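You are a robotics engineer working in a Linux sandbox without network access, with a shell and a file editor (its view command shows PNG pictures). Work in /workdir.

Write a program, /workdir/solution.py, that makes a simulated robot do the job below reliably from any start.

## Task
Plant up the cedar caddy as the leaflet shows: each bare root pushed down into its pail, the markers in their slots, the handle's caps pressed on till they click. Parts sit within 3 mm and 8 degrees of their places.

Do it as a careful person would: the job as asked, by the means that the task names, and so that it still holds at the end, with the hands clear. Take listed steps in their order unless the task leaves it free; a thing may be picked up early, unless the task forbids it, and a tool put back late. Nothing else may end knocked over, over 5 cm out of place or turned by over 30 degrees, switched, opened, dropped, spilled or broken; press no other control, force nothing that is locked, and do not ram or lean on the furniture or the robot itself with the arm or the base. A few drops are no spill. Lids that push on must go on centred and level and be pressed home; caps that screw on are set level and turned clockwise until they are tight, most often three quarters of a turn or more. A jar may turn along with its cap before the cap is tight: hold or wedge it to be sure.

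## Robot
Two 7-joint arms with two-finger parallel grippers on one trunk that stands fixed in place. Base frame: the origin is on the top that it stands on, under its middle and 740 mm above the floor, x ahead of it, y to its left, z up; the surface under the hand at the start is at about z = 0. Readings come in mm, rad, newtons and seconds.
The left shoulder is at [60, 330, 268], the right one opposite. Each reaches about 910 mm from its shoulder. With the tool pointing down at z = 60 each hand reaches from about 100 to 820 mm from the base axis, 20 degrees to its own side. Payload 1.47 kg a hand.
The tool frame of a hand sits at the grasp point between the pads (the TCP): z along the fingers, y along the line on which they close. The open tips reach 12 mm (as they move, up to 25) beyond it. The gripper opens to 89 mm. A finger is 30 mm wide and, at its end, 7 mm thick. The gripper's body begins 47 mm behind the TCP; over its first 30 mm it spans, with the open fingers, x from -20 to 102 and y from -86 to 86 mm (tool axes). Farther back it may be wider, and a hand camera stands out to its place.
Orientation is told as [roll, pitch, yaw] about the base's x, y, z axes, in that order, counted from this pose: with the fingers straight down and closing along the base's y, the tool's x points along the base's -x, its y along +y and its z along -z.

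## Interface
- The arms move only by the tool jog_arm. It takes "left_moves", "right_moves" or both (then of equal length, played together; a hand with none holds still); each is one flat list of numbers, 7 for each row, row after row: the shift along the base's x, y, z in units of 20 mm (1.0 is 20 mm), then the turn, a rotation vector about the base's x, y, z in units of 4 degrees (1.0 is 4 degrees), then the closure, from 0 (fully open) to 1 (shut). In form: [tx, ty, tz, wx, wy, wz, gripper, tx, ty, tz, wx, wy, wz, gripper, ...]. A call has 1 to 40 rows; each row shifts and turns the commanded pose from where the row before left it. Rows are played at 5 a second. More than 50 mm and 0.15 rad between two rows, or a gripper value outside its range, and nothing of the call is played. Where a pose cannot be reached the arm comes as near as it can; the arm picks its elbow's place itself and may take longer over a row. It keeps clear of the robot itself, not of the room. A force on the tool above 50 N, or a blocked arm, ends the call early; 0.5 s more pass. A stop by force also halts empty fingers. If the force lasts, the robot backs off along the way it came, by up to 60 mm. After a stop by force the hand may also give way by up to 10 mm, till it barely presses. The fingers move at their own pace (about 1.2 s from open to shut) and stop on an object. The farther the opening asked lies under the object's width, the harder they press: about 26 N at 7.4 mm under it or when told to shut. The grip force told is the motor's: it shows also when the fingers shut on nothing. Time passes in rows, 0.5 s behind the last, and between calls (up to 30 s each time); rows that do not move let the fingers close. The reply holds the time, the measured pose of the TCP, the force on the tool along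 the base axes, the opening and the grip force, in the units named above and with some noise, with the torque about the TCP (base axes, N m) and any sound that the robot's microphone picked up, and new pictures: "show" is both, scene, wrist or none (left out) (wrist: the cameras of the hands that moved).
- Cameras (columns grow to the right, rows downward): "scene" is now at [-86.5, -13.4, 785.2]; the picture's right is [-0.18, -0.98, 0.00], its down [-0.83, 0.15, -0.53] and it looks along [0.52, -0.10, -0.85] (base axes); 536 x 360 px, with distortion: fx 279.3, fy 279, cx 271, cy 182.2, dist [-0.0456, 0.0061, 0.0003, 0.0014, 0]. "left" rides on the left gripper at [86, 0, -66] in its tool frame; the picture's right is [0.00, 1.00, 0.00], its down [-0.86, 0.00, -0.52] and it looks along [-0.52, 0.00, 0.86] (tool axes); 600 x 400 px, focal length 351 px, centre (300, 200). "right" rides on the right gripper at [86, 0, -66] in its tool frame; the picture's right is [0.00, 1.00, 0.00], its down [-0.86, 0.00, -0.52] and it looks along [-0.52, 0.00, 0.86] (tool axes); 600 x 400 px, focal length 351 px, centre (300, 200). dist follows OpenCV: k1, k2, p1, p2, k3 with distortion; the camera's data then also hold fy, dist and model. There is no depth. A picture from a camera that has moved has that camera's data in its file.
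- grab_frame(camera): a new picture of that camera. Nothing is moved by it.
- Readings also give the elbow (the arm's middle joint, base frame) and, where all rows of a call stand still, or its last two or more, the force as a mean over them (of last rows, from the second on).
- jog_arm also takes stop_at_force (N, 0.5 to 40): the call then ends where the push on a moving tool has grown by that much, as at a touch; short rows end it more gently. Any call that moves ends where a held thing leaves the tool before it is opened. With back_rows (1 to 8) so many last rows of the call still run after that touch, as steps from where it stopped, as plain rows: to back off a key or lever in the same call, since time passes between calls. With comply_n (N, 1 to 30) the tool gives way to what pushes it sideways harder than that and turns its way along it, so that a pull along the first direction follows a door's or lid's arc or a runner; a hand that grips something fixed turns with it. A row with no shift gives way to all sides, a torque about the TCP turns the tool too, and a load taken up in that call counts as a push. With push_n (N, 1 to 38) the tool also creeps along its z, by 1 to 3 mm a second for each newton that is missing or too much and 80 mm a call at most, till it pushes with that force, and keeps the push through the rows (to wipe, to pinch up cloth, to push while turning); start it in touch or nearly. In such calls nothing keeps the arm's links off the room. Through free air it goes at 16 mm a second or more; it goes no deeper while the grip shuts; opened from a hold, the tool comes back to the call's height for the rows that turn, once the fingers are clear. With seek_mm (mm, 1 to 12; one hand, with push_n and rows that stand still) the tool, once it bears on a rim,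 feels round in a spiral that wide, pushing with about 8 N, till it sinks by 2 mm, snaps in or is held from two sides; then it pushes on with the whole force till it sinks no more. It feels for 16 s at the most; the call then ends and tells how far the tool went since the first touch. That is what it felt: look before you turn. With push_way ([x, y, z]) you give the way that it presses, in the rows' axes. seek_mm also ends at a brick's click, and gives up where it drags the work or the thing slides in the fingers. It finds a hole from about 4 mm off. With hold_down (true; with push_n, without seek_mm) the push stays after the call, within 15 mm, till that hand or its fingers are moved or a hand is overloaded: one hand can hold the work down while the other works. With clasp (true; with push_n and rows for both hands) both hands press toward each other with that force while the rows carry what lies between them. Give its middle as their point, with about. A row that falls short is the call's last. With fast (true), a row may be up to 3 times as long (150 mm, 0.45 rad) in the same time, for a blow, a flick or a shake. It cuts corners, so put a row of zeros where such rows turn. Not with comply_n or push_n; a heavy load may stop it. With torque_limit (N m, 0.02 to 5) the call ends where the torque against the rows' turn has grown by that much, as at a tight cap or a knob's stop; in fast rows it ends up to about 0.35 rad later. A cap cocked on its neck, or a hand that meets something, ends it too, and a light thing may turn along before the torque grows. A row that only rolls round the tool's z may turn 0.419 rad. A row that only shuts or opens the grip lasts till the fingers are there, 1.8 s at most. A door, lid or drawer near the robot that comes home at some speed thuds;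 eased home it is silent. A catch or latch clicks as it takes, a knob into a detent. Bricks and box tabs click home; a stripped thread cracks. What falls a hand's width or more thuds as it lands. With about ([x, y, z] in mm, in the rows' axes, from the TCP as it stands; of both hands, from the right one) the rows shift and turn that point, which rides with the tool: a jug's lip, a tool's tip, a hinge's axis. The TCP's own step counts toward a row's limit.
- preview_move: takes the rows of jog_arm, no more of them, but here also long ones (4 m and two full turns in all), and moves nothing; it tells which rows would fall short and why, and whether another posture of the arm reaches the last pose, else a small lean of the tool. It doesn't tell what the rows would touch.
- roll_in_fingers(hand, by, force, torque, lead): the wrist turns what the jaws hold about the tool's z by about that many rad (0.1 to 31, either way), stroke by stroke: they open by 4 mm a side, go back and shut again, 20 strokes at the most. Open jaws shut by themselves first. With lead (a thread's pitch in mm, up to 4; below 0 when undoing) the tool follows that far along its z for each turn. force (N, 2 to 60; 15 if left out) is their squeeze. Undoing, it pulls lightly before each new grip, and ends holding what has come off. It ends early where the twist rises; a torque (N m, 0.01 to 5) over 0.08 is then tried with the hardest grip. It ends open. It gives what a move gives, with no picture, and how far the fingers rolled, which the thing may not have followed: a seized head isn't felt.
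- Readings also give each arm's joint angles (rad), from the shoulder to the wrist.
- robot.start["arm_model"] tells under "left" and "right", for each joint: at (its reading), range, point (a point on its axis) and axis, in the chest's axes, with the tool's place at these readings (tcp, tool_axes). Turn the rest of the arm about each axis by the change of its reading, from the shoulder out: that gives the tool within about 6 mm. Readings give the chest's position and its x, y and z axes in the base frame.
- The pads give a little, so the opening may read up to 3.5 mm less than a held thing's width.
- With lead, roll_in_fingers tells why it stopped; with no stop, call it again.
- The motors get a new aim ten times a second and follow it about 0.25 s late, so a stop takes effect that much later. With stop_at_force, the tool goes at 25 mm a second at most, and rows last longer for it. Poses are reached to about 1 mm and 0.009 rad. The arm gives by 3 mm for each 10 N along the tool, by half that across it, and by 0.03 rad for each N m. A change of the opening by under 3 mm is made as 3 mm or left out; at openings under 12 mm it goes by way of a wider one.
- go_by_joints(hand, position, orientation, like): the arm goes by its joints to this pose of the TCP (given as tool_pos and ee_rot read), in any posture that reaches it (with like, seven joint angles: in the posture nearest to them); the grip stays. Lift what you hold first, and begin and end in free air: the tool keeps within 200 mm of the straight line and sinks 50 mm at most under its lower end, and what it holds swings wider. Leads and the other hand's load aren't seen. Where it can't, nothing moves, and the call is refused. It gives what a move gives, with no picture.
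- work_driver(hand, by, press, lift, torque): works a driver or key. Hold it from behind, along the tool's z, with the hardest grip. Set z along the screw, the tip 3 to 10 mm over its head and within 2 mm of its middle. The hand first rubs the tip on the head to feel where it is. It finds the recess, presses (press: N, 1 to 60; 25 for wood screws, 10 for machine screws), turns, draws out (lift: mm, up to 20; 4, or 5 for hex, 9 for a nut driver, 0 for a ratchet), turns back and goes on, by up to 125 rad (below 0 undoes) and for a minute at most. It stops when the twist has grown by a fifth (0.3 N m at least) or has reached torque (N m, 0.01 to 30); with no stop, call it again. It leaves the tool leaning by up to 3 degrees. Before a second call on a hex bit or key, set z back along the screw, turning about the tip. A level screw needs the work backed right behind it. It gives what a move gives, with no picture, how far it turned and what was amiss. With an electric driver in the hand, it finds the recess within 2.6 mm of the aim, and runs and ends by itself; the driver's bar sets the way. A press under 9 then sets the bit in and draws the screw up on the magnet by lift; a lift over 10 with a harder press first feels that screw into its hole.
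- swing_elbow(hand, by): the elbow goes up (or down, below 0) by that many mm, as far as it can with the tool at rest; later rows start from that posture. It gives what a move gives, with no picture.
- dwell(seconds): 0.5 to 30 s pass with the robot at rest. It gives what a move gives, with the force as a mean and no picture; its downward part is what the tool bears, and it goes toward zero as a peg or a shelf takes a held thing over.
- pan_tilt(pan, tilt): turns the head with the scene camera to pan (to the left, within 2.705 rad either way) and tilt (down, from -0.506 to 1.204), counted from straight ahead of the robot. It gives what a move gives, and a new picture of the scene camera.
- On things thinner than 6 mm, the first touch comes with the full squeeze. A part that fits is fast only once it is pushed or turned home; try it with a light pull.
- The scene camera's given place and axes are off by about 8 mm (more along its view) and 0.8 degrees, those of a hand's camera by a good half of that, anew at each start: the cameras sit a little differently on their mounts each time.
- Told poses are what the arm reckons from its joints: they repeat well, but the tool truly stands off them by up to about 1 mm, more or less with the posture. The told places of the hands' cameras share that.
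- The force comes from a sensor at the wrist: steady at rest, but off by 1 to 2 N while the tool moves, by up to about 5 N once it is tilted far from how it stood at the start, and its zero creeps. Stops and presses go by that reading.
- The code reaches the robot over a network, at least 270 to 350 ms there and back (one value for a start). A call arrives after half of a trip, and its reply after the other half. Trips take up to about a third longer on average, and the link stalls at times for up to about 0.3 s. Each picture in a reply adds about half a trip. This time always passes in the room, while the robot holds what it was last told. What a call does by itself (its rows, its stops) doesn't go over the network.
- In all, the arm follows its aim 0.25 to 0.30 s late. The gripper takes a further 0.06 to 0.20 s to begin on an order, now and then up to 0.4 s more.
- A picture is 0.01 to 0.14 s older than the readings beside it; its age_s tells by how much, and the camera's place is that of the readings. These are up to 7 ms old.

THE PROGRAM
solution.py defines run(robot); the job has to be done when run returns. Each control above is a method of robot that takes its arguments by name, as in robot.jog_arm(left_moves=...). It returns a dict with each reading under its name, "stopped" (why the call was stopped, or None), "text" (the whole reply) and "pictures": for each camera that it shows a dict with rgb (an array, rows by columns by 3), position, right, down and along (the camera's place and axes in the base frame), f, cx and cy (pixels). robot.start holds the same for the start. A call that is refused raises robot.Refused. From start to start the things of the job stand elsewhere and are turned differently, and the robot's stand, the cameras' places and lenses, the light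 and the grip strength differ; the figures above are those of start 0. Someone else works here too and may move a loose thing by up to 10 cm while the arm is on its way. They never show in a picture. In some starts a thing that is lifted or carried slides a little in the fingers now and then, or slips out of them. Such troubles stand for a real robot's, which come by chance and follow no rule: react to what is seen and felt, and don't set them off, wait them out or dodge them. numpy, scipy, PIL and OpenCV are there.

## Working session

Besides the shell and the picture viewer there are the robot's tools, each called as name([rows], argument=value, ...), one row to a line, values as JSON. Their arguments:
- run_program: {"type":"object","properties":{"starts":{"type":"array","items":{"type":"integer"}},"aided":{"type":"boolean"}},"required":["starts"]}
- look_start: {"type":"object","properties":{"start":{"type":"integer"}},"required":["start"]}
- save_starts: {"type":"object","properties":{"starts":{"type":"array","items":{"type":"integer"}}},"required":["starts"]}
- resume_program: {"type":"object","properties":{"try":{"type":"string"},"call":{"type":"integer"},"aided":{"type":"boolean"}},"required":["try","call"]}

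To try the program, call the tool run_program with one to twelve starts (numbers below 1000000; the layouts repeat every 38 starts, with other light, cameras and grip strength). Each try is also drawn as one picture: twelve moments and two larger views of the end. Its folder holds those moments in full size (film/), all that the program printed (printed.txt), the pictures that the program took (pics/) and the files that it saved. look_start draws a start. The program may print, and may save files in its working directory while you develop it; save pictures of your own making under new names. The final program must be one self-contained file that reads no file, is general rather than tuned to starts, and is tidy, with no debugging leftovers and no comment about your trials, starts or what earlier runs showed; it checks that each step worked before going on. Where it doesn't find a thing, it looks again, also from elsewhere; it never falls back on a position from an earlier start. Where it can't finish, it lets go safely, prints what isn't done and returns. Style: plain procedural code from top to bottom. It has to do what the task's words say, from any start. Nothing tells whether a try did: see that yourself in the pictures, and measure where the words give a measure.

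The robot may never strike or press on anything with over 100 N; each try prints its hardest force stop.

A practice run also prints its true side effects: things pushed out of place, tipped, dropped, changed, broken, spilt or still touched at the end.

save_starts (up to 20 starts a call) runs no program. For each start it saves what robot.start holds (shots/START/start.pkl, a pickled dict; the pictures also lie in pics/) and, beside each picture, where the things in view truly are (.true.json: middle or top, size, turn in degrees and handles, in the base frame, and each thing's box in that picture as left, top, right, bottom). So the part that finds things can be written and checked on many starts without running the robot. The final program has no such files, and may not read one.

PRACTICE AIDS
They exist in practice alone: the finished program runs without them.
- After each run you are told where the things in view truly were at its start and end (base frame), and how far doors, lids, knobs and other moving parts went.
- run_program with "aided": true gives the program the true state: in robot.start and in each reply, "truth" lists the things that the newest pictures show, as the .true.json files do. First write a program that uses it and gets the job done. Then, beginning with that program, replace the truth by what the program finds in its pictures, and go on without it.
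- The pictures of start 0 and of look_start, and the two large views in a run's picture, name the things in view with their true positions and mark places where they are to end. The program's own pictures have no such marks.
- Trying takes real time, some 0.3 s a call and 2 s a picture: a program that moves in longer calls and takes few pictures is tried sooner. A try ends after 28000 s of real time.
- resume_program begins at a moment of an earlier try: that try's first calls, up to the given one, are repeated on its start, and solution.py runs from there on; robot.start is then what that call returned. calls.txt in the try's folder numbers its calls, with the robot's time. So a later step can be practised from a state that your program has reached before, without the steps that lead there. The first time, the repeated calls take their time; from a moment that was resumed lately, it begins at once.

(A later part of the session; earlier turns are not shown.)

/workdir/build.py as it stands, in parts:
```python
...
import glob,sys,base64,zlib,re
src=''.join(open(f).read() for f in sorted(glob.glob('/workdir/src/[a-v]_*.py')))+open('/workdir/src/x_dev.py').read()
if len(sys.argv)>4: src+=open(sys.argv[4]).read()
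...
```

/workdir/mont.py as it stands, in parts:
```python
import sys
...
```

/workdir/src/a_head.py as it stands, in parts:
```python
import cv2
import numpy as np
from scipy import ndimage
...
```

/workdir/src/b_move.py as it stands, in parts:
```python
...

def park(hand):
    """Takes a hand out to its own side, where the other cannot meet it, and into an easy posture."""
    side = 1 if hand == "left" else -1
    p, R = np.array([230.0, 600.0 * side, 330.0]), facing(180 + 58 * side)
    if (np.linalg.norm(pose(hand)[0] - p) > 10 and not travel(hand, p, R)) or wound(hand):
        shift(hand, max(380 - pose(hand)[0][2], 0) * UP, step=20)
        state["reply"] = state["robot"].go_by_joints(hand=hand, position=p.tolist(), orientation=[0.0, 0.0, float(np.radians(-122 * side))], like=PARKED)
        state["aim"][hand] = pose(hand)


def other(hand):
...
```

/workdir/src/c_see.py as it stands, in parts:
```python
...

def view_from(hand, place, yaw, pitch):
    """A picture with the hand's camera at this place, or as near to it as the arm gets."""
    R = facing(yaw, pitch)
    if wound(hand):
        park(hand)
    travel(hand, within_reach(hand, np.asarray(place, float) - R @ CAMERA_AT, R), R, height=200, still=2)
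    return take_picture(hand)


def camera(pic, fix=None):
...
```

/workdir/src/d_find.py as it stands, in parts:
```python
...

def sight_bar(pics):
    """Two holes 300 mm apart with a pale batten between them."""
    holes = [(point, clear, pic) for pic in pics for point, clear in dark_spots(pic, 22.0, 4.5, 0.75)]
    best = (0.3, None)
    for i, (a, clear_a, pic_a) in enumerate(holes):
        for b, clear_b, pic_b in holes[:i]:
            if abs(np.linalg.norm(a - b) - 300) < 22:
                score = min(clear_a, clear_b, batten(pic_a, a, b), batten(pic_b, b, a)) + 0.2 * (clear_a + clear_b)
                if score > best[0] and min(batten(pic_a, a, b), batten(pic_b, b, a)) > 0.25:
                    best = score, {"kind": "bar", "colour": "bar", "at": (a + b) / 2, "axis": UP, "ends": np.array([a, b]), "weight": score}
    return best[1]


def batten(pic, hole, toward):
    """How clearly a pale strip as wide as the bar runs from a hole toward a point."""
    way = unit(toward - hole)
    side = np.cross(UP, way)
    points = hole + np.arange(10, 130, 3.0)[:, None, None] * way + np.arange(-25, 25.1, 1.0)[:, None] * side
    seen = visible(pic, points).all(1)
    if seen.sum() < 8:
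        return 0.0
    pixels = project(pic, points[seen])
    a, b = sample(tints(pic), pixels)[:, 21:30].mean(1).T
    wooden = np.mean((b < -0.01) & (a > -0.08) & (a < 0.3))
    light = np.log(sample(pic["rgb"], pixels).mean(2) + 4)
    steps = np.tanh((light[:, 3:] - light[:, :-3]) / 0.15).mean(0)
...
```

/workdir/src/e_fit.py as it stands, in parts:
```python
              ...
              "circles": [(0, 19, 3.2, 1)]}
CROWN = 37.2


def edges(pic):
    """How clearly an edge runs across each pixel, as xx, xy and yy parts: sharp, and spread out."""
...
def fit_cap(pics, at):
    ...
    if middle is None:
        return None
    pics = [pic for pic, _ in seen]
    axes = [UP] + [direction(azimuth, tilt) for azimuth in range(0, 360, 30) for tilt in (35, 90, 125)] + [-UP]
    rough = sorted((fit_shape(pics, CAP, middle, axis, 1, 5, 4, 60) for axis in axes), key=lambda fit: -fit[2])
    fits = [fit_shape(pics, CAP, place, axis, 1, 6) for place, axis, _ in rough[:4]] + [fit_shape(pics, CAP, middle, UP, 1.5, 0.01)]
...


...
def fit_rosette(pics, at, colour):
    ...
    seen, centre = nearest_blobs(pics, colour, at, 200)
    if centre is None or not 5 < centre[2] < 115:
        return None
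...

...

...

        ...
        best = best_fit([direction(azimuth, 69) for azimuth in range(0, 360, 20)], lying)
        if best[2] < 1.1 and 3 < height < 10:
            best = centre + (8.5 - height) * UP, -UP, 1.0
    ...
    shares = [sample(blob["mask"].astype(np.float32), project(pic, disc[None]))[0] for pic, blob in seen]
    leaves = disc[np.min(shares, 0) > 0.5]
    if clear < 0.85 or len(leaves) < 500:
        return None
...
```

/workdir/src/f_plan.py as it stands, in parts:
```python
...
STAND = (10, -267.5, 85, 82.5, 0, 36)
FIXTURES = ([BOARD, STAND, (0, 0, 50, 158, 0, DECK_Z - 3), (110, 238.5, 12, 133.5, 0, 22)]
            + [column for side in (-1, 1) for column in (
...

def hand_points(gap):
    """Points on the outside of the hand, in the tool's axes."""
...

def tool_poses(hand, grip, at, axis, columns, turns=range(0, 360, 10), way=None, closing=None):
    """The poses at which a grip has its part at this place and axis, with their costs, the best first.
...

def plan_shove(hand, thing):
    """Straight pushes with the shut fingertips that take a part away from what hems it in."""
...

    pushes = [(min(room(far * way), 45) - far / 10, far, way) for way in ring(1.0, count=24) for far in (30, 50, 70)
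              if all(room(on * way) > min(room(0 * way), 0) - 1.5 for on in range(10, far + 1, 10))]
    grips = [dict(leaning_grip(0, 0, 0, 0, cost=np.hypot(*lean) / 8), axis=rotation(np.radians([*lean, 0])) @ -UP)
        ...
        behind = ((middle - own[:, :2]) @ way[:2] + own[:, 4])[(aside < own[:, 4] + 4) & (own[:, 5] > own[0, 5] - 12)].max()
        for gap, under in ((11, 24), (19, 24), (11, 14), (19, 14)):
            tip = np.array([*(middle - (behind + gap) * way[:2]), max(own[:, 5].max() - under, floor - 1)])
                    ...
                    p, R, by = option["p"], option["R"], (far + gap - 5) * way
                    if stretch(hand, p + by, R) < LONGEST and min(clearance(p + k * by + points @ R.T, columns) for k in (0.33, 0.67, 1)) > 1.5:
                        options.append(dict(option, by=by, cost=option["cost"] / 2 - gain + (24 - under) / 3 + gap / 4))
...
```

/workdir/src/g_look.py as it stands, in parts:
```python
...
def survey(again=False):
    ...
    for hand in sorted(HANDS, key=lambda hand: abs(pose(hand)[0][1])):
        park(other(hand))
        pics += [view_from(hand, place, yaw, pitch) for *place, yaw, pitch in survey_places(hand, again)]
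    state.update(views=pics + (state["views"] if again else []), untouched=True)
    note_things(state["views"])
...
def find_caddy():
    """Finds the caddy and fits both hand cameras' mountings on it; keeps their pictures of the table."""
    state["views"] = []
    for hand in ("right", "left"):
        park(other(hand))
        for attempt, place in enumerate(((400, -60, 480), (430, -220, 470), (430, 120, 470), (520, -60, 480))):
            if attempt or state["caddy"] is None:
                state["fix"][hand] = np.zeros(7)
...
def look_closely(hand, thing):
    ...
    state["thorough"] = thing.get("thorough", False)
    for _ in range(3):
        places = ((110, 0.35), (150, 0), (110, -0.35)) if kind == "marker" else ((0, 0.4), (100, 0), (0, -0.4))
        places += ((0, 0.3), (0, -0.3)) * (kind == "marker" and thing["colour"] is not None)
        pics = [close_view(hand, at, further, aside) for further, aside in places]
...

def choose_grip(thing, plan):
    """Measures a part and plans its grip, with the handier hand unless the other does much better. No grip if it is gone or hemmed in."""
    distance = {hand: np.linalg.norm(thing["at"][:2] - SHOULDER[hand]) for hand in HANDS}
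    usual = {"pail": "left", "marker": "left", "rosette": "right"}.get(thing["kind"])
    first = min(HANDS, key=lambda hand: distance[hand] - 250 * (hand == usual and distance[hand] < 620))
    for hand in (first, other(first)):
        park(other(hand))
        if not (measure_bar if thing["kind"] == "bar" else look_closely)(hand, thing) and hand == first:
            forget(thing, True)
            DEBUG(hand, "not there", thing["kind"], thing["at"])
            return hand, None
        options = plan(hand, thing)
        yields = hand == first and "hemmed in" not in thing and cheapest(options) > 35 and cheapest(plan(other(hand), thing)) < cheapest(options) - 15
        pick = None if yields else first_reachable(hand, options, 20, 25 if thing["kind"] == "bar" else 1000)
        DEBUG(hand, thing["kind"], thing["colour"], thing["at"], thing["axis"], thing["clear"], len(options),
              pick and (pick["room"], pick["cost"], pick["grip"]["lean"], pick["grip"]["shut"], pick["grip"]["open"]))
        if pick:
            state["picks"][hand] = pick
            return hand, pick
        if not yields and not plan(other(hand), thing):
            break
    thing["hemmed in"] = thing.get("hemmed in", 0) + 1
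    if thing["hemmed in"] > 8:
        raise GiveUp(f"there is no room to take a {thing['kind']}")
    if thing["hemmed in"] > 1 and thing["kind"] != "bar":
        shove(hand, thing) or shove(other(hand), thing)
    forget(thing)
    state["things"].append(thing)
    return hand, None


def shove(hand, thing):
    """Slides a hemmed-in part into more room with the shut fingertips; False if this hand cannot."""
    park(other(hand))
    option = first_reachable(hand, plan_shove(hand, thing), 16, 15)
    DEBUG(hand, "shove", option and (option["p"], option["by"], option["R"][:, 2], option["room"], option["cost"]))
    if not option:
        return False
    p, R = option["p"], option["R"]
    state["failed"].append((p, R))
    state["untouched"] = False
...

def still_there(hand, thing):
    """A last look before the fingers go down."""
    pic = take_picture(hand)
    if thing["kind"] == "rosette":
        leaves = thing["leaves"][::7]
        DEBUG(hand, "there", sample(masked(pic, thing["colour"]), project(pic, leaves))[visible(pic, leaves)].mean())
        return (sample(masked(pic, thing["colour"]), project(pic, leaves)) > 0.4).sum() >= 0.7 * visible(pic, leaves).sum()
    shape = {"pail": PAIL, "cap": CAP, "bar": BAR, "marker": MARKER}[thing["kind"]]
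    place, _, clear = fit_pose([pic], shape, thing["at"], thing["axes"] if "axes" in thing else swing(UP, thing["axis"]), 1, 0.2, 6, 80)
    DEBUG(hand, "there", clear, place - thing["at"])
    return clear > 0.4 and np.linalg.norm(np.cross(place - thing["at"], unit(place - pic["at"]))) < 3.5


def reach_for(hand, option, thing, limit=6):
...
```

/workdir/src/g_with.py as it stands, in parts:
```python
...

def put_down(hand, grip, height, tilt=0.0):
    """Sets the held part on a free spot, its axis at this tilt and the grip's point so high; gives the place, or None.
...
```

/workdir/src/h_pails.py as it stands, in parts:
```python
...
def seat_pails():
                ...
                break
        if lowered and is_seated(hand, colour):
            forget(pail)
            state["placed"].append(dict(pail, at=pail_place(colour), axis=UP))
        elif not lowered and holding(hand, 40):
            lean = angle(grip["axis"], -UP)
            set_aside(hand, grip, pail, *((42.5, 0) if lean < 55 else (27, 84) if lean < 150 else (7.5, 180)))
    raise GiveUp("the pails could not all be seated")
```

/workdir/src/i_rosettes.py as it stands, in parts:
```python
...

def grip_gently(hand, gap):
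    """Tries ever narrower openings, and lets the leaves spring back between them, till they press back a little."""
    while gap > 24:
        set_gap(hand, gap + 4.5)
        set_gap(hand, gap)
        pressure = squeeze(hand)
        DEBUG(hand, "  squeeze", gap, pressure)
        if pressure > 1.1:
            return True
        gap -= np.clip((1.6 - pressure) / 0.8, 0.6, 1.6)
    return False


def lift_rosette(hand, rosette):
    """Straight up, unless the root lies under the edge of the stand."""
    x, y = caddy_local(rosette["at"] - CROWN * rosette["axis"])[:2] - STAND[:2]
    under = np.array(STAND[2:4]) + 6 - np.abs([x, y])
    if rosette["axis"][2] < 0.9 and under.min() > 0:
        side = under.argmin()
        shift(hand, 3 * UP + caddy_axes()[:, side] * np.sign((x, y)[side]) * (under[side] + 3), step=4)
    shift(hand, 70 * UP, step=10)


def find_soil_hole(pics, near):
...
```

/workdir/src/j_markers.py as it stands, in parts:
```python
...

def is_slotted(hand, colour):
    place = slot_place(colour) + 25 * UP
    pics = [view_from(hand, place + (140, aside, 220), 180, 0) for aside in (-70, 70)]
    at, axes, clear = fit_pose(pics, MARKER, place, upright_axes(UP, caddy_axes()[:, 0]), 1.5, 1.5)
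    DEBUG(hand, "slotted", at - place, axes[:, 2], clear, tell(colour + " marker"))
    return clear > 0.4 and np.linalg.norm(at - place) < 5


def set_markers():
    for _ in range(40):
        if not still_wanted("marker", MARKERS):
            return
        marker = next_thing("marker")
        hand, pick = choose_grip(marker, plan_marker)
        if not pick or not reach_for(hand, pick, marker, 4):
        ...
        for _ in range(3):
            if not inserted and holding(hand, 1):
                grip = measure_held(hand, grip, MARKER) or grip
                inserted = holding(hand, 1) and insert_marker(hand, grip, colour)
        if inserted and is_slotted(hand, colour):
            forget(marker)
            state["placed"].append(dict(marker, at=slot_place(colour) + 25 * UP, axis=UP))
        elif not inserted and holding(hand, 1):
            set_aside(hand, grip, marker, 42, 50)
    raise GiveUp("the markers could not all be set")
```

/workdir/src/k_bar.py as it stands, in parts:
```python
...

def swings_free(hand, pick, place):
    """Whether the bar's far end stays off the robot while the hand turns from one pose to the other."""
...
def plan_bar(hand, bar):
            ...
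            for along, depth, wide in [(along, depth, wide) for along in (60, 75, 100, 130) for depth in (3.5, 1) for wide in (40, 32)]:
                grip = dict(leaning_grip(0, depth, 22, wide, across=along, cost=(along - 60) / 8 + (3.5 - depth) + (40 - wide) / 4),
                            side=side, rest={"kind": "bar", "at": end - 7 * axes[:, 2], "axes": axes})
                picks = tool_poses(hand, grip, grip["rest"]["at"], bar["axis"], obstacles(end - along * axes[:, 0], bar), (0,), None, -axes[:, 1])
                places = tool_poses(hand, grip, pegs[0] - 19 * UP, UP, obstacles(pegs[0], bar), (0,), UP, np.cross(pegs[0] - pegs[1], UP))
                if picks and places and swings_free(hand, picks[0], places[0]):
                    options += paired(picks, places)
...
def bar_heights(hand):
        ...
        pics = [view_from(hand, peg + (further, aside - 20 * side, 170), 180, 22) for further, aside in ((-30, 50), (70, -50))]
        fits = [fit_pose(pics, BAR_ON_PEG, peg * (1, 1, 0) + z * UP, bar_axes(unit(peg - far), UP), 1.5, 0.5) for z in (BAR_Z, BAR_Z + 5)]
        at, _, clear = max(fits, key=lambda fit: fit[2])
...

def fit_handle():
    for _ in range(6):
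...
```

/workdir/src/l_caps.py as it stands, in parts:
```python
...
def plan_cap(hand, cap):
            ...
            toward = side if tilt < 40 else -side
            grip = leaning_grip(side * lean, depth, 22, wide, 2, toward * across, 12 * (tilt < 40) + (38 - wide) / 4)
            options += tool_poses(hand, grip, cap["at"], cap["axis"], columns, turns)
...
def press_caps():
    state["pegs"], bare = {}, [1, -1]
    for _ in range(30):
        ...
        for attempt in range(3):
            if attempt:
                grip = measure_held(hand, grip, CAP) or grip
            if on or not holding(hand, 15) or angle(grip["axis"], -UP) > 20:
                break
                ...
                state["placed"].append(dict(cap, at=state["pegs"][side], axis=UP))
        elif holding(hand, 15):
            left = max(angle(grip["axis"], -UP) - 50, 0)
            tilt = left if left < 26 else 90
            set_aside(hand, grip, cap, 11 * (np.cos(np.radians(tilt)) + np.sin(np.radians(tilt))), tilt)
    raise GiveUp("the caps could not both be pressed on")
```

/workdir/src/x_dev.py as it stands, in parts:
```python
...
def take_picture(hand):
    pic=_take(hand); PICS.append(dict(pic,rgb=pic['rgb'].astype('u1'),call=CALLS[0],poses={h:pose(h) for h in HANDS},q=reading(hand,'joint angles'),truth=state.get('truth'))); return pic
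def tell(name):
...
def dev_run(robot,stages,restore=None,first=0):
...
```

View /workdir/pics/a.png

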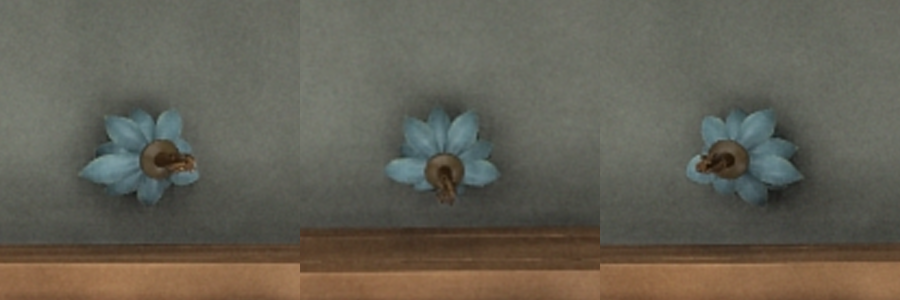

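```bash
cd /workdir; cp -r src src_049; cat ed.py; cat > e1.py <<'E'
from ed import *
sub('a_head.py','import cv2\n','from functools import lru_cache\nfrom itertools import product\n\nimport cv2\n')
put('b_move.py','park','''def park(hand):
    """Takes a hand out to its own side, where the other cannot meet it, and into an easy posture."""
    side = 1 if hand == "left" else -1
    p, R = np.array([230.0, 600.0 * side, 330.0]), facing(180 + 58 * side)
    there = np.linalg.norm(pose(hand)[0] - p) < 10 or travel(hand, p, R)
    if not there or np.abs(reading(hand, "joint angles") - PARKED)[:3].max() > 1.1:
        shift(hand, max(380 - pose(hand)[0][2], 0) * UP, step=20)
        state["reply"] = state["robot"].go_by_joints(hand=hand, position=p.tolist(), orientation=[0.0, 0.0, float(np.radians(-122 * side))], like=PARKED)
        state["aim"][hand] = pose(hand)
''')
put('c_see.py','view_from','''def view_from(hand, place, yaw, pitch):
    """A picture with the hand's camera at this place, or as near to it as the arm gets."""
    R = facing(yaw, pitch)
    p = within_reach(hand, np.asarray(place, float) - R @ CAMERA_AT, R)
    if wound(hand) or (not travel(hand, p, R, height=200, still=2) and np.linalg.norm(pose(hand)[0] - p) > 60):
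        park(hand)
        travel(hand, p, R, height=200, still=2)
    return take_picture(hand)
''')
sub('g_look.py','''    state["views"] = []
    for hand in ("right", "left"):
''','''    state["views"] = []
    for hand in sorted(HANDS, key=lambda hand: -abs(pose(hand)[0][1])):
        park(hand)
    for hand in ("right", "left"):
''')
# upside-down rosettes
sub('e_fit.py','not 5 < centre[2] < 115','not 0 < centre[2] < 115')
sub('e_fit.py','and 3 < height < 10:','and -6 < height < 10:')
sub('e_fit.py','''    leaves = disc[np.min(shares, 0) > 0.5]
''','''    leaves = disc[(np.min if axis[2] > -0.9 else np.max)(shares, 0) > 0.5]
''')
sub('e_fit.py','''        return None
    return {"kind": "rosette",''','''        return None
    if axis[2] < -0.9:
        middle = np.array([*leaves.mean(0)[:2], middle[2]])
    return {"kind": "rosette",''')
# planning
sub('f_plan.py','def hand_points(gap):','@lru_cache(200)\ndef hand_points(gap):')
put('f_plan.py','tool_poses','''def rated(hand, grip, p, R, columns, way=None):
    """A pose of the tool with its room and cost, as a list: empty where the hand has no room or the arm no reach."""
    wrist, slant = np.degrees(polar(hand, p, R)[3]), angle(R[:, 2], -UP)
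    back = -R[:, 2] if way is None else way
    spans = [stretch(hand, p + far * back, R) for far in (0, 62)]
    if not (12 < wrist < 348 and slant < 56 and caddy_local(p + 62 * back - 360 * R[:, 2])[0] < WALL_X and max(spans) < LONGEST):
        return []
    points, room = p + grip_points(grip) @ R.T, np.inf
    for far in (0, 20, 45):
        room = min(room, clearance(points + far * back, columns))
        if room <= 1.5:
            return []
    bulges = (p + np.array([(0, 45, 0), (0, -45, 0), (92, 0, -78)]) @ R.T)[:, :2]
    off_robot = min(np.linalg.norm(bulges - base, axis=1).min() for base in (MAST, *SHOULDER.values()))
    cost = 40 / min(room, 14) + slant / 20 + (abs(wrist - 180) / 130) ** 2 + 1.5 * max(100 - off_robot, 0)
    cost += max(165 - min(spans), 0) / 3 + max(max(spans) - 590, 0) / 10
    cost += 25 * sum(np.linalg.norm(p - q) < 6 and np.linalg.norm(rotvec(R @ Q.T)) < 0.2 for q, Q in state["failed"])
    return [{"p": p, "R": R, "room": room, "cost": cost + grip["cost"], "grip": grip, "back": back}]


def tool_poses(hand, grip, at, axis, columns, turns=range(0, 360, 10), way=None, closing=None):
    """The poses at which a grip has its part at this place and axis, with their costs, the best first.

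    A grip gives the part's point and axis in the tool's axes, and the openings before and after closing.
    Turns about the axis count from the given line of closing, or else from the pose that leans least.
    """
    base = swing(FINGERS_DOWN @ grip["axis"], axis) @ FINGERS_DOWN
    now, wanted = np.cross(axis, (base[:, 2], -UP) if closing is None else (base[:, 1], closing))
    if min(np.linalg.norm(now), np.linalg.norm(wanted)) > 0.02:
        base = rotation(np.arctan2(np.cross(now, wanted) @ axis, now @ wanted) * axis) @ base
    turned = [rotation(np.radians(turn) * axis) @ base for turn in turns]
    options = [option for R in turned for option in rated(hand, grip, at - R @ grip["point"], R, columns, way)]
    return sorted(options, key=lambda option: option["cost"])
''')
sub('f_plan.py','def plan_shove(hand, thing):','''def body(thing):
    """Points on a part's surface, counted from its place, and the lines along which the fingers might close on it."""
    if thing["kind"] == "bar":
        axes = bar_axes(unit(thing["ends"][0] - thing["ends"][1]), thing["axis"])
        return box((-160, 160), (-11, 11), (-14, 0), 4) @ axes.T, [axes[:, 1], -axes[:, 1]]
    if thing["kind"] == "marker":
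        points = np.concatenate([box((-20, 20), (-1.5, 1.5), (-12, 12), 3), box((-6, 6), (-1.5, 1.5), (-48, -12), 3)])
        return points @ thing["axes"].T, [*thing["axes"].T[:2], *-thing["axes"].T[:2]]
    corners, axes = np.array(PROFILES[thing["kind"]], float), swing(UP, thing["axis"])
    profile = np.concatenate([np.linspace(a, b, 2 + int(np.linalg.norm(b - a) / 3)) for a, b in zip(corners, corners[1:])])
    points = np.concatenate([h * thing["axis"] + ring(radius, axes, 24) for h, radius in profile])
    lines = [direction(azimuth, tilt) for azimuth in range(0, 360, 15) for tilt in (50, 70, 90, 110, 130)]
    return np.concatenate([points, thing["leaves"][::15] - thing["at"]]) if "leaves" in thing else points, lines


def pinches(hand, thing):
    """Any way to get the pads on two opposite sides of a part, good enough to move it."""
    (points, lines), columns, options = body(thing), obstacles(thing["at"], thing, 260), []
    for line, turn in product((line for line in lines if abs(line[2]) < 0.8), (0, 20, -20, 38, -38, 52, -52)):
        R = rotation(np.radians(turn) * line) @ upright_axes(unit(line[2] * line - UP), line)
        x, y, z = (points @ R).T
        for steps, bite in product((0, 1, -1, 2, -2, 3, -3), (7, 11, 16, 22)):
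            across = x.mean() + steps * max(9, np.ptp(x) / 10)
            aside = np.abs(x - across)
            tip = z[aside < 14].min(initial=999) + bite
            inside, around = (aside < 15) & (z < tip), (aside < 18) & (z < tip + 3)
            if inside.sum() < 25 or np.ptp(y[inside]) > 66:
                continue
            low, high = y[inside].min(), y[inside].max()
            touched = [np.array([x[side].mean(), z[side].mean()]) for side in (inside & (y < low + 1), inside & (y > high - 1))]
            wedge, skew = (np.ptp(y[around]) - (high - low)) / 6, np.linalg.norm(touched[0] - touched[1]) / (high - low + 8)
            shut = np.round(high - low)
            p = thing["at"] + R @ (across, (low + high) / 2, tip - tip_reach(shut))
            for spare in (14, 7) if wedge < 0.5 and skew < 0.35 else ():
                grip = {"axis": thing["axis"] @ R, "point": (thing["at"] - p) @ R, "shut": shut, "open": shut + spare,
                        "cost": 30 * wedge + 30 * skew + 60 / bite + 2 * abs(steps) + 3 * (spare < 10)}
                options += rated(hand, grip, p, R, columns)
    return options


def plan_shove(hand, thing):''')
sub('f_plan.py','for far in (30, 50, 70)\n','for far in (30, 50, 70, 110, 160)\n')
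sub('f_plan.py','for gap, under in ((11, 24), (19, 24), (11, 14), (19, 14)):','for gap, under in product((11, 19), (24, 14, 8)):')
sub('f_plan.py','for k in (0.33, 0.67, 1))','for k in np.arange(1, 7) / 6)')
sub('e_fit.py','CROWN = 37.2\n','''CROWN = 37.2
PROFILES = {"pail": PAIL["profile"], "cap": CAP["profile"], "marker": [(-50, 3), (-12, 20), (12, 20)],
            "rosette": [(-CROWN, 2.6), (-17, 2.6), (-17, 6.2), (-12, 6), (0, 17), (3, 17), (8, 8), (9, 0)]}
''')
put('g_look.py','choose_grip','''def choose_grip(thing, plan):
    """Measures a part and plans its grip, with the handier hand unless the other does much better.

    No grip if it is gone or hemmed in; one that stays hemmed in while the others are taken is moved into the open.
    """
    distance = {hand: np.linalg.norm(thing["at"][:2] - SHOULDER[hand]) for hand in HANDS}
    usual = {"pail": "left", "marker": "left", "rosette": "right"}.get(thing["kind"])
    first = min(HANDS, key=lambda hand: distance[hand] - 250 * (hand == usual and distance[hand] < 620))
    tries = thing.get("hemmed in", 0)
    for hand in (first, other(first)):
        park(other(hand))
        if not (measure_bar if thing["kind"] == "bar" else look_closely)(hand, thing) and hand == first:
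            forget(thing, True)
            DEBUG(hand, "not there", thing["kind"], thing["at"])
            return hand, None
        options = plan(hand, thing)
        if hand == first and not tries and cheapest(options) > 35 and cheapest(plan(other(hand), thing)) < cheapest(options) - 15:
            continue
        pick = first_reachable(hand, options, 20, 25 if thing["kind"] == "bar" else 1000)
        DEBUG(hand, thing["kind"], thing["colour"], thing["at"], thing["axis"], thing["clear"], len(options),
              pick and (pick["room"], pick["cost"], pick["grip"]["lean"], pick["grip"]["shut"], pick["grip"]["open"]))
        if pick:
            state["picks"][hand] = pick
            return hand, pick
        if tries > 8:
            raise GiveUp(f"there is no room to take a {thing['kind']}")
        thing["hemmed in"] = tries + 1
        if tries and any(move(hand, thing) for move in ((free_up, shove) if tries % 3 else (shove, free_up))):
            return hand, None
        if not tries and not plan(other(hand), thing):
            break
    forget(thing)
    state["things"].append(thing)
    return hand, None


def free_up(hand, thing):
    """Takes a hemmed-in part anyhow and sets it down in the open; False if this hand cannot."""
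    pick = first_reachable(hand, pinches(hand, thing), 24, 25)
    DEBUG(hand, "pinch", pick and (pick["p"], pick["R"][:, 2], pick["R"][:, 1], pick["grip"]["point"], pick["grip"]["shut"], pick["room"], pick["cost"]))
    if not pick:
        return False
    state["picks"][hand], grip = pick, pick["grip"]
    if reach_for(hand, pick, thing, 4):
        state["failed"].append((pick["p"], pick["R"]))
        if thing["kind"] != "rosette":
            set_gap(hand, max(grip["shut"] - 9, 0), still=6)
            shift(hand, 70 * UP, step=10)
        elif grip_gently(hand, grip["shut"] + 6):
            lift_rosette(hand, thing)
        if holding(hand, 1):
            (lay_bar if thing["kind"] == "bar" else set_aside)(hand, grip, thing)
        else:
            let_go(hand, grip["open"], pick["back"])
    return True
''')
sub('g_look.py','''    park(other(hand))
    option = first_reachable(hand, plan_shove(hand, thing), 16, 15)
''','''    option = thing["kind"] != "bar" and first_reachable(hand, plan_shove(hand, thing), 16, 15)
''')
put('g_look.py','still_there','''def still_there(hand, thing):
    """A last look before the fingers go down."""
    pic, at, axes = take_picture(hand), thing["at"], thing.get("axes", swing(UP, thing["axis"]))
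    if thing["kind"] == "rosette":
        leaves = thing["leaves"][::7]
        DEBUG(hand, "there", sample(masked(pic, thing["colour"]), project(pic, leaves))[visible(pic, leaves)].mean())
        return (sample(masked(pic, thing["colour"]), project(pic, leaves)) > 0.4).sum() >= 0.6 * visible(pic, leaves).sum()
    if thing["kind"] == "bar":
        at, axes = thing["ends"][0] - 7 * thing["axis"], bar_axes(unit(thing["ends"][0] - thing["ends"][1]), thing["axis"])
    place, _, clear = fit_pose([pic], {"pail": PAIL, "cap": CAP, "bar": BAR, "marker": MARKER}[thing["kind"]], at, axes, 1, 0.2, 6, 80)
    DEBUG(hand, "there", clear, place - at)
    return clear > 0.4 and np.linalg.norm(np.cross(place - at, unit(place - pic["at"]))) < 3.5
''')
put('g_with.py','put_down','''def put_down(hand, grip, kind, tilt):
    """Sets the held part on a free spot with its axis at this tilt; gives the place, or None.

    A lying part is turned so that there is room to take it aslant from its top.
    """
    lying, aslant, options = 0 < tilt < 180, leaning_grip(-40 if kind == "cap" else 40, 5, 33, 56), []
    height = max(radius * np.sin(np.radians(tilt)) - h * np.cos(np.radians(tilt)) for h, radius in PROFILES[kind])
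    for spot in free_spots(5):
        columns = obstacles(spot)
        for axis in (direction(azimuth, tilt) for azimuth in (range(0, 360, 30) if lying else (0,))):
            again = cheapest(tool_poses(hand, aslant, spot + 22 * UP, axis, columns, (0,))) if lying else 0
            options += [dict(option, spot=spot, cost=option["cost"] + 1.5 * drop + min(again, 60)) for drop in (1, 4, 7, 10) for option in tool_poses(
                hand, grip, spot + (height + drop) * UP, axis, columns, (0,) if lying else range(0, 360, 30), UP)]
    place = first_reachable(hand, options, 12, 25)
    if not place or not travel(hand, place["p"] + 30 * UP, place["R"]):
        return None
    lower(hand, place["p"] - UP, place["R"], 2.5)
    let_go(hand, reading(hand, "finger_gap") + 16)
    DEBUG(hand, "put down", place["spot"], tilt, place["room"], place["cost"])
    return place["spot"] + height * UP
''')
put('g_with.py','set_aside','''def set_aside(hand, grip, thing):
    """Puts the held part down to be taken anew: as handily as the hand can lean, or else as it hangs."""
    lean = angle(grip["axis"], -UP)
    handy = {"pail": 0 if lean < 55 else 84 if lean < 150 else 180, "rosette": np.clip(69, lean - 48, lean + 45),
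             "cap": max(lean - 50, 0) if lean < 76 else 90, "marker": np.clip(90, lean - 48, lean + 48)}[thing["kind"]]
    forget(thing)
    for tilt in (handy, lean):
        at = put_down(hand, grip, thing["kind"], tilt)
        if at is not None:
            state["things"].insert(0, dict(thing, at=at, axis=UP))
            return
    raise GiveUp(f"there is no room to put a {thing['kind']} down")
''')
sub('h_pails.py','''        if lowered and is_seated(hand, colour):
            forget(pail)
            state["placed"].append(dict(pail, at=pail_place(colour), axis=UP))
        elif not lowered and holding(hand, 40):
            lean = angle(grip["axis"], -UP)
            set_aside(hand, grip, pail, *((42.5, 0) if lean < 55 else (27, 84) if lean < 150 else (7.5, 180)))
''','''        if not lowered and holding(hand, 40):
            set_aside(hand, grip, pail)
        elif is_seated(hand, colour):
            forget(pail)
            state["placed"].append(dict(pail, at=pail_place(colour), axis=UP))
''')
sub('i_rosettes.py','''            lean = angle(grip["axis"], -UP)
            set_aside(hand, grip, rosette, *((26, 45 + lean) if lean < 24 else (17, 69) if lean < 115 else (27, lean - 48)))
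''','''            set_aside(hand, grip, rosette)
''')
put('i_rosettes.py','grip_gently','''def grip_gently(hand, gap):
    """Tries ever narrower openings, and lets the leaves spring back between them, till they press back a little."""
    narrowest = max(gap - 17, 3)
    while gap > narrowest:
        set_gap(hand, gap + 4.5)
        set_gap(hand, gap)
        pressure = squeeze(hand)
        DEBUG(hand, "  squeeze", gap, pressure)
        if pressure > 1.4:
            return True
        gap -= np.clip((1.9 - pressure) / 0.8, 0.6, 1.6)
    return False
''')
put('i_rosettes.py','lift_rosette','''def lift_rosette(hand, rosette):
    """Straight up, unless the root lies under the edge of the stand or the caddy."""
    tip = caddy_local(rosette["at"] - CROWN * rosette["axis"])
    for x, y, half_x, half_y, *_ in (STAND, DECK):
        under = np.array([half_x, half_y]) + 6 - np.abs(tip[:2] - (x, y))
        if rosette["axis"][2] < 0.9 and tip[2] < 25 and under.min() > 0:
            side = under.argmin()
            shift(hand, 3 * UP + caddy_axes()[:, side] * np.sign((tip[:2] - (x, y))[side]) * (under[side] + 3), step=4)
    shift(hand, 70 * UP, step=10)
''')
sub('f_plan.py','''FIXTURES = ([BOARD, STAND, (0, 0, 50, 158, 0, DECK_Z - 3), ''','''DECK = (0, 0, 50, 158, 0, DECK_Z - 3)
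FIXTURES = ([BOARD, STAND, DECK, ''')
put('j_markers.py','is_slotted','''def is_slotted(hand, colour):
    """Whether the marker stands in its slot; one that has not sunk right down is pressed home."""
    place = slot_place(colour) + 25 * UP
    for _ in range(3):
        pics = [view_from(hand, place + (140, aside, 220), 180, 0) for aside in (-70, 70)]
        fits = [fit_pose(pics, MARKER, place + up * UP, upright_axes(UP, caddy_axes()[:, 0]), 1.5, 1.5) for up in (0, 6, 12)]
        at, axes, clear = max(fits, key=lambda fit: fit[2] - 0.004 * (fit[0][2] - place[2]))
        DEBUG(hand, "slotted", at - place, axes[:, 2], clear, tell(colour + " marker"))
        if clear < 0.4 or np.linalg.norm((at - place)[:2]) > 5:
            return False
        if at[2] < place[2] + 2.5 or press_on(hand, place + 12 * UP, None, at[2] - place[2], 10, 1.0) < place[2] + 14:
            return True
    return False
''')
sub('j_markers.py','''        if inserted and is_slotted(hand, colour):
            forget(marker)
            state["placed"].append(dict(marker, at=slot_place(colour) + 25 * UP, axis=UP))
        elif not inserted and holding(hand, 1):
            set_aside(hand, grip, marker, 42, 50)
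''','''        if not inserted and holding(hand, 1):
            set_aside(hand, grip, marker)
        elif is_slotted(hand, colour):
            forget(marker)
            state["placed"].append(dict(marker, at=slot_place(colour) + 25 * UP, axis=UP))
''')
put('k_bar.py','swings_free','''def swings_free(hand, pick, place, reaches):
    """Whether the bar's ends, so far along the tool's x, stay off the robot while the hand turns from one pose to the other."""
    a, b = polar(hand, pick["p"], pick["R"]), polar(hand, place["p"], place["R"])
    way = [unpolar(hand, q) for q in np.linspace(a, b, 25)]
    gaps = [np.linalg.norm([(p + far * R[:, 0])[:2] - column for p, R in way], axis=1) for column in (MAST, *SHOULDER.values()) for far in reaches]
    return abs(a[3] - b[3]) < 2.8 and all(gap.min() > min(gap[0] - 1, 85) for gap in gaps)


def lay_bar(hand, grip, bar):
    """Lays the held bar down along the caddy's near side, to be taken anew; the grip's point is the middle of its top."""
    p, R = pose(hand)
    options, reaches = [], grip["point"][0] + np.array([-150, 150])
    for x, y in product((-115, -100, -130, -85, -145), (0, 40, -40, 80, -80)):
        middle = on_caddy((x, y, 34))
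        columns = obstacles(middle, bar, 300)
        if clearance(on_caddy(box((x - 13, x + 13), (y - 165, y + 165), (20, 34), 8)), columns) > 1.5:
            options += [dict(place, middle=middle, cost=place["cost"] + abs(x + 115) / 5 + abs(y) / 20 + 50 * (not swings_free(hand, {"p": p, "R": R}, place, reaches)))
                        for place in tool_poses(hand, grip, middle, UP, columns, (0, 180), UP, caddy_axes()[:, 0])]
    place = first_reachable(hand, options, 12, 25)
    if not place or not travel(hand, place["p"] + 30 * UP, place["R"]):
        raise GiveUp("there is no room to put the bar down")
    lower(hand, place["p"] - 12 * UP, place["R"], 2.5)
    let_go(hand, 44)
    DEBUG(hand, "bar laid", place["middle"], place["cost"])
    bar.update(at=place["middle"], ends=place["middle"] + np.outer((150, -150), caddy_axes()[:, 1]), axis=UP)
''')
sub('k_bar.py','''                            side=side, rest={"kind": "bar", "at": end - 7 * axes[:, 2], "axes": axes})
                picks = tool_poses(hand, grip, grip["rest"]["at"], bar["axis"],''','''                            side=side)
                picks = tool_poses(hand, grip, end - 7 * bar["axis"], bar["axis"],''')
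sub('k_bar.py','''cost=(along - 60) / 8 + (3.5 - depth) + (40 - wide) / 4),
                            side=side)''','''cost=(along - 60) / 8 + (3.5 - depth) + (40 - wide) / 4), side=side)''')
sub('k_bar.py','swings_free(hand, picks[0], places[0])','swings_free(hand, picks[0], places[0], [along - 300])')
put('k_bar.py','fit_handle','''def is_on_pegs(hand):
    """Whether the bar lies on both posts; an end that has stuck on its peg is pressed down."""
    for _ in range(3):
        heights = bar_heights(hand)
        if None in heights or max(heights) < 2.5:
            return None not in heights
        peg, far = peg_places(1 if heights[0] > heights[1] else -1)
        press_on(hand, peg + 32 * unit(far - peg) - 12 * UP, None, max(heights), 12, 1.0)
    return max(heights) < 6


def fit_handle():
    for _ in range(16):
        bar = next_thing("bar")
        hand, pick = choose_grip(bar, plan_bar)
        if not pick or not reach_for(hand, pick, bar, 4):
            continue
        set_gap(hand, 0, still=6)
        play(hand, [(pose(hand)[0] + up * UP, pick["R"]) for up in (5, 20, 80)], step=12)
        grip, down = pick["grip"], False
        held = grip["point"], np.diag([1.0, -1.0, -1.0])
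        for _ in range(3):
            if down or not travel(hand, *bar_pose(held, peg_places(grip["side"]) + 60 * UP)) or not holding(hand, 15):
                break
            held = bar_in_hand(hand, *held)
            down = thread_bar(hand, grip, held) and angle(bar_in_hand(hand, *held)[1][:, 0], held[1][:, 0]) < 2.5
            if not down:
                state["aim"][hand] = pose(hand)
                shift(hand, 45 * UP, step=5)
        if down:
            let_go(hand, 40)
        if not down and holding(hand, 15):
            lay_bar(hand, dict(grip, point=held[0] + held[1] @ (-150, 0, 7), axis=held[1][:, 2]), bar)
        elif is_on_pegs(hand):
            forget(bar)
            state["placed"].append(dict(bar, at=on_caddy((PAIL_X, 0, BAR_Z)), ends=peg_places(1) - 12 * UP, axis=UP))
            return
    raise GiveUp("the handle bar does not go on its pegs")
''')
sub('k_bar.py','for z in (BAR_Z, BAR_Z + 5)]','for z in BAR_Z + np.array([0, 5, 10])]')
put('d_find.py','sight_bar','''def sight_bar(pics):
    """Two holes 300 mm apart with a pale batten between them; a thorough search also looks higher up, and for one end alone."""
    def paired_up(holes):
        for i, (a, clear_a, pic_a) in enumerate(holes):
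            for b, clear_b, pic_b in holes[:i]:
                strip = abs(np.linalg.norm(a - b) - 300) < 22 and min(batten(pic_a, a, b), batten(pic_b, b, a))
                if strip > 0.25:
                    yield min(clear_a, clear_b, strip) + 0.2 * (clear_a + clear_b), a, b

    def spots(z):
        return [(point, clear, pic) for pic in pics for point, clear in dark_spots(pic, z, 4.5, 0.75)]

    holes = spots(22.0)
    found = list(paired_up(holes))
    if not found and state["thorough"]:
        holes = [spot for level in map(spots, np.arange(12.0, 180, 17)) for spot in level
                 if sum(np.linalg.norm(spot[0] - point) < 3.5 for point, _, _ in level) > 1]
        found = list(paired_up(holes))
        ends = [] if found else [(hole, hole + way, pic) for hole, _, pic in holes for way in ring(300.0, count=90)]
        found += [(strip, a, b) for strip, a, b in ((batten(pic, a, b), a, b) for a, b, pic in ends) if strip > 0.55]
    if not found:
        return None
    score, a, b = max(found, key=lambda pair: pair[0])
    return {"kind": "bar", "colour": "bar", "at": (a + b) / 2, "axis": UP, "ends": np.array([a, b]), "weight": score, "thorough": state["thorough"]}
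''')
sub('k_bar.py','''    for _ in range(3):
        pics = [close_view(hand, end,''','''    state["thorough"] = bar.get("thorough", False)
    for _ in range(3):
        pics = [close_view(hand, end,''')
sub('l_caps.py','''12 * (tilt < 40) + (38 - wide) / 4)''','''(12 if tilt < 40 else 25 * (side > 0)) + (38 - wide) / 4)''')
sub('l_caps.py','state["pegs"], bare = {}, [1, -1]','state["pegs"], bare = {side: peg_places(side)[0] for side in (1, -1)}, [1, -1]')
sub('l_caps.py','''        if on:
            for _ in range(3):
                if "snap"''','''        if not on and holding(hand, 15):
            set_aside(hand, grip, cap)
        elif on or cap_height(hand, side) is not None:
            for _ in range(3):
                if "snap"''')
sub('l_caps.py','''        elif holding(hand, 15):
            left = max(angle(grip["axis"], -UP) - 50, 0)
            tilt = left if left < 26 else 90
            set_aside(hand, grip, cap, 11 * (np.cos(np.radians(tilt)) + np.sin(np.radians(tilt))), tilt)
''','')
sub('l_caps.py','''            if on or not holding(hand, 15) or''','''            if not holding(hand, 15) or''')
sub('l_caps.py','''            if attempt:
                grip =''','''            if attempt and holding(hand, 15):
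                grip =''')
sub('x_dev.py',"rgb=pic['rgb'].astype('u1'),","rgb=cv2.imencode('.png',pic['rgb'].astype('u1'))[1],free=cv2.imencode('.png',pic['free'])[1],")
sub('x_dev.py',"        for p in PICS: p['rgb']=cv2.imencode('.png',p['rgb'])[1]; p['free']=cv2.imencode('.png',p['free'])[1]\n","")
E
python e1.py && python final.py && python -m pyflakes solution.py 2>&1 | head -20
```

```text
import re
def sub(f,a,b,n=1):
    f='/workdir/src/'+f; s=open(f).read(); assert a in s,(f,a[:60]); open(f,'w').write(s.replace(a,b,n))
def put(f,name,new=''):
    f='/workdir/src/'+f; s=open(f).read(); m=re.search(r'^def '+name+r'\(.*?(?=^(?:def |[A-Z_]+ = |# ---)|\Z)',s,re.S|re.M); assert m,name
    tail=s[m.end():]; open(f,'w').write(s[:m.start()]+(new.strip('\n')+('\n\n\n' if tail else '\n') if new else '')+tail)
2306 lines
python3.13: No module named pyflakes
```

```bash
cd /workdir
cat > t_x.py <<'E'
from dev import *
def show(o): return None if not o else (o['p'].round(),o['R'][:,2],o['R'][:,1],o['grip']['point'].round(1),o['grip']['shut'],round(o['room'],1),round(o['cost'],1))
for run,call,kind,col,at,cp,hand in (('049_start27',745,'rosette','red',(450.8,-461.7,25.5),'seat_pails','right'),('049_start30',927,'rosette','blue',(286.3,-129.7,23.8),'seat_pails','right'),('049_start23',896,'rosette','blue',(405.5,-319.1,44.9),'seat_pails','right'),('049_start31',547,'marker','yellow',(300.9,9.6,25.1),'seat_pails','left')):
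    P=loadrun(run); pics=[p for p in P if p['call']<=call and p['hand']==hand][-3 if kind!='marker' else -5:]
    c=state['caddy']; state.update(pickle.load(open(f'runs/{run}/cp_{cp}.pkl','rb'))); state['caddy']=c
    state['things']=[t for t in state['things'] if t['kind'] in('bar','cap')]
    th=FIT[kind](pics,dict(at=V(*at),colour=col)); t=time.time(); O=sorted(pinches(hand,th),key=lambda o:o['cost'])
    print(run,th['at'],th['axis'],len(O),round(time.time()-t,1))
    for o in O[:3]: print('  ',show(o))
    del P
for s,hand in ((36,'right'),(36,'left')):
    state.update(pickle.load(open(f'runs/049_start36/cp_set_markers.pkl','rb')))
    d=direction(101,90); bar=dict(kind='bar',at=V(166,-140,18),axis=UP,ends=np.array([V(166,-140,18)+150*d,V(166,-140,18)-150*d]),clear=1)
    state['things']=[t for t in state['things'] if t['kind']!='bar']+[bar]
    t=time.time(); O=sorted(pinches(hand,bar),key=lambda o:o['cost']); print(hand,len(O),time.time()-t,[show(o) for o in O[:2]])
state.update(pickle.load(open(f'runs/049_start29/cp_set_markers.pkl','rb')))
cap=dict(kind='cap',at=V(141,-366,10),axis=UP,clear=1); state['things']=[cap]
for plan in (plan_cap,pinches):
    t=time.time(); O=sorted(plan('right',cap),key=lambda o:o['cost']); print(len(O),time.time()-t)
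    for o in O[:3]: print('  ',show(o))
E
python t_x.py
```

```text
049_start27 [ 450.76 -461.68   25.52] [ 0.86 -0.36  0.35] 1979 12.3
   (array([ 447., -476.,   44.]), array([-0.  ,  0.34, -0.94]), array([-1.,  0.,  0.]), array([-7.5, -3.4, 21.9]), np.float64(29.0), 10.9, np.float64(11.2))
   (array([ 447., -476.,   44.]), array([ 0.  ,  0.34, -0.94]), array([1., 0., 0.]), array([ 7.5,  3.4, 21.9]), np.float64(29.0), 10.9, np.float64(11.7))
   (array([ 447., -469.,   49.]), array([-0.,  0., -1.]), array([-1.,  0.,  0.]), array([-7.1, -3.4, 23.4]), np.float64(28.0), 13.4, np.float64(12.7))
049_start30 [ 286.28 -129.74   23.79] [-0.75  0.58  0.32] 83 17.3
   (array([ 283., -127.,   63.]), array([-0., -0., -1.]), array([-0.5 , -0.87,  0.  ]), array([ 4.3,  0.3, 39.6]), np.float64(20.0), 6.3, np.float64(30.1))
   (array([ 283., -127.,   63.]), array([ 0.,  0., -1.]), array([0.5 , 0.87, 0.  ]), array([-4.3, -0.3, 39.6]), np.float64(20.0), 6.3, np.float64(30.5))
   (array([ 295., -131.,   60.]), array([-0.33,  0.09, -0.94]), array([-0.26, -0.97,  0.  ]), array([ 4.3,  0.6, 36.6]), np.float64(23.0), 4.9, np.float64(32.1))
049_start23 [ 405.51 -319.06   44.93] [0. 0. 1.] 352 19.7
   (array([ 410., -327.,   67.]), array([ 0.,  0., -1.]), array([0.87, 0.5 , 0.  ]), array([ 9. , -0. , 22.4]), np.float64(34.0), 5.1, np.float64(16.1))
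   (array([ 410., -336.,   67.]), array([ 0.,  0., -1.]), array([0.97, 0.26, 0.  ]), array([18. ,  0. , 21.8]), np.float64(33.0), 6.3, np.float64(16.7))
   (array([ 411., -328.,   71.]), array([-0.39,  0.68, -0.62]), array([ 0.87,  0.5 , -0.  ]), array([-14.3,   0. ,  24.6]), np.float64(34.0), 7.7, np.float64(18.1))
049_start31 [300.86   9.64  25.13] [-0.22 -0.98 -0.01] 0 0.7
right 482 1.5787708759307861 [(array([ 164., -132.,   35.]), array([ 0.07, -0.34, -0.94]), array([0.98, 0.19, 0.  ]), array([-2.4, -0. , 18.7]), np.float64(22.0), 9.8, np.float64(10.6)), (array([ 162., -120.,   37.]), array([ 0.12, -0.6 , -0.79]), array([ 0.98,  0.19, -0.  ]), array([-4.3, -0. , 27.3]), np.float64(22.0), 11.4, np.float64(11.0))]
left 217 0.7618694305419922 [(array([ 166., -140.,   32.]), array([ 0.,  0., -1.]), array([-0.98, -0.19,  0.  ]), array([-0. , -0. , 13.9]), np.float64(22.0), 8.4, np.float64(10.2)), (array([ 166., -140.,   27.]), array([ 0.,  0., -1.]), array([-0.98, -0.19,  0.  ]), array([-0. , -0. ,  8.9]), np.float64(22.0), 6.0, np.float64(10.4))]
71 0.4445679187774658
   (array([ 148., -370.,   31.]), array([-0.53,  0.31, -0.79]), array([-0.5 , -0.87,  0.  ]), array([ 7.2,  0. , 21.5]), 22, 5.9, np.float64(20.7))
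   (array([ 144., -368.,   33.]), array([-0.53,  0.31, -0.79]), array([-0.5 , -0.87,  0.  ]), array([10.8,  0. , 20.1]), 22, 7.0, np.float64(21.6))
   (array([ 148., -370.,   31.]), array([-0.53,  0.31, -0.79]), array([-0.5 , -0.87,  0.  ]), array([ 7.2,  0. , 21.5]), 22, 5.9, np.float64(22.7))
1594 19.08166742324829
   (array([ 149., -370.,   36.]), array([-0.53,  0.31, -0.79]), array([-0.5 , -0.87,  0.  ]), array([ 9.3, -0. , 26.1]), np.float64(22.0), 10.9, np.float64(13.0))
   (array([ 146., -369.,   32.]), array([-0.53,  0.31, -0.79]), array([-0.5 , -0.87,  0.  ]), array([ 9.3,  0. , 21.1]), np.float64(22.0), 6.9, np.float64(13.4))
   (array([ 155., -374.,   31.]), array([-0.53,  0.31, -0.79]), array([-0.5 , -0.87,  0.  ]), array([ 0.3,  0. , 26.1]), np.float64(22.0), 5.0, np.float64(15.4))
```

```bash
cd /workdir; cat > e1.py <<'E'
from ed import *
sub('f_plan.py','[*thing["axes"].T[:2], *-thing["axes"].T[:2]]','[*thing["axes"].T, *-thing["axes"].T]')
sub('f_plan.py','''        x, y, z = (points @ R).T
        for steps, bite in product((0, 1, -1, 2, -2, 3, -3), (7, 11, 16, 22)):''','''        x, y, z = (points @ R).T
        for steps, bite in product((0, 1, -1, 2, -2, 3, -3), (7, 11, 16, 22)) if angle(R[:, 2], -UP) < 56 else ():''')
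sub('f_plan.py','inside.sum() < 25 or','inside.sum() < 16 or')
sub('f_plan.py','for tilt in (50, 70, 90, 110, 130)]','for tilt in (55, 90, 125)]')
E
python e1.py; sed -i 's/^for run,call,kind,col,at,cp,hand in (\(.*\)):$/for run,call,kind,col,at,cp,hand in (\1)[1:]:/; /^for s,hand in/,$d' t_x.py; echo "t=time.time(); O=sorted(plan_shove(hand,th),key=lambda o:o['cost']); print(len(O),time.time()-t,[(o['p'],o['by']) for o in O[:2]],th['axes'])" >> t_x.py; python t_x.py
```

```text
049_start30 [ 286.28 -129.74   23.79] [-0.75  0.58  0.32] 65 9.7
   (array([ 283., -127.,   63.]), array([-0., -0., -1.]), array([-0.5 , -0.87,  0.  ]), array([ 4.3,  0.3, 39.6]), np.float64(20.0), 6.3, np.float64(30.1))
   (array([ 283., -127.,   63.]), array([ 0.,  0., -1.]), array([0.5 , 0.87, 0.  ]), array([-4.3, -0.3, 39.6]), np.float64(20.0), 6.3, np.float64(30.5))
   (array([ 295., -131.,   60.]), array([-0.33,  0.09, -0.94]), array([-0.26, -0.97,  0.  ]), array([ 4.3,  0.6, 36.6]), np.float64(23.0), 4.9, np.float64(32.1))
049_start23 [ 405.51 -319.06   44.93] [0. 0. 1.] 241 10.1
   (array([ 410., -327.,   67.]), array([ 0.,  0., -1.]), array([0.87, 0.5 , 0.  ]), array([ 9. , -0. , 22.4]), np.float64(34.0), 5.1, np.float64(16.1))
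   (array([ 410., -336.,   67.]), array([ 0.,  0., -1.]), array([0.97, 0.26, 0.  ]), array([18. ,  0. , 21.8]), np.float64(33.0), 6.3, np.float64(16.7))
   (array([ 411., -328.,   71.]), array([-0.39,  0.68, -0.62]), array([ 0.87,  0.5 , -0.  ]), array([-14.3,   0. ,  24.6]), np.float64(34.0), 7.7, np.float64(18.1))
049_start31 [300.86   9.64  25.13] [-0.22 -0.98 -0.01] 0 1.3
4 3.9465878009796143 [(array([293.99,  77.64,  43.35]), array([ -0., -44.,  -0.])), (array([293.99,  77.64,  43.35]), array([ -0., -44.,  -0.]))] [[ 0.57 -0.79 -0.22]
 [-0.14  0.17 -0.98]
 [ 0.81  0.59 -0.01]]
```

```bash
cd /workdir; cat > x5.py <<'E'
_pinches=pinches
def pinch_test():
    global pinches
    n=0
    for r in [t for t in state['things'] if t['kind']=='rosette']:
        park('left')
        if n>=2 or not look_closely('right',r) or r['axis'][2]>0.9: continue
        lo,hi=((0.8,1.1),(0.3,0.8))[n]; n+=1
        pinches=lambda h,t:[o for o in _pinches(h,t) if lo<abs(o['grip']['axis'][1])<hi and o['grip']['point'][2]>30]
        DEBUG('right','TEST',r['colour'],r['at'],r['axis'])
        free_up('right',r)
    pinches=_pinches
E
python build.py look_round,pinch_test,fit_handle,press_caps - - x5.py
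```

```text
(no output)
```

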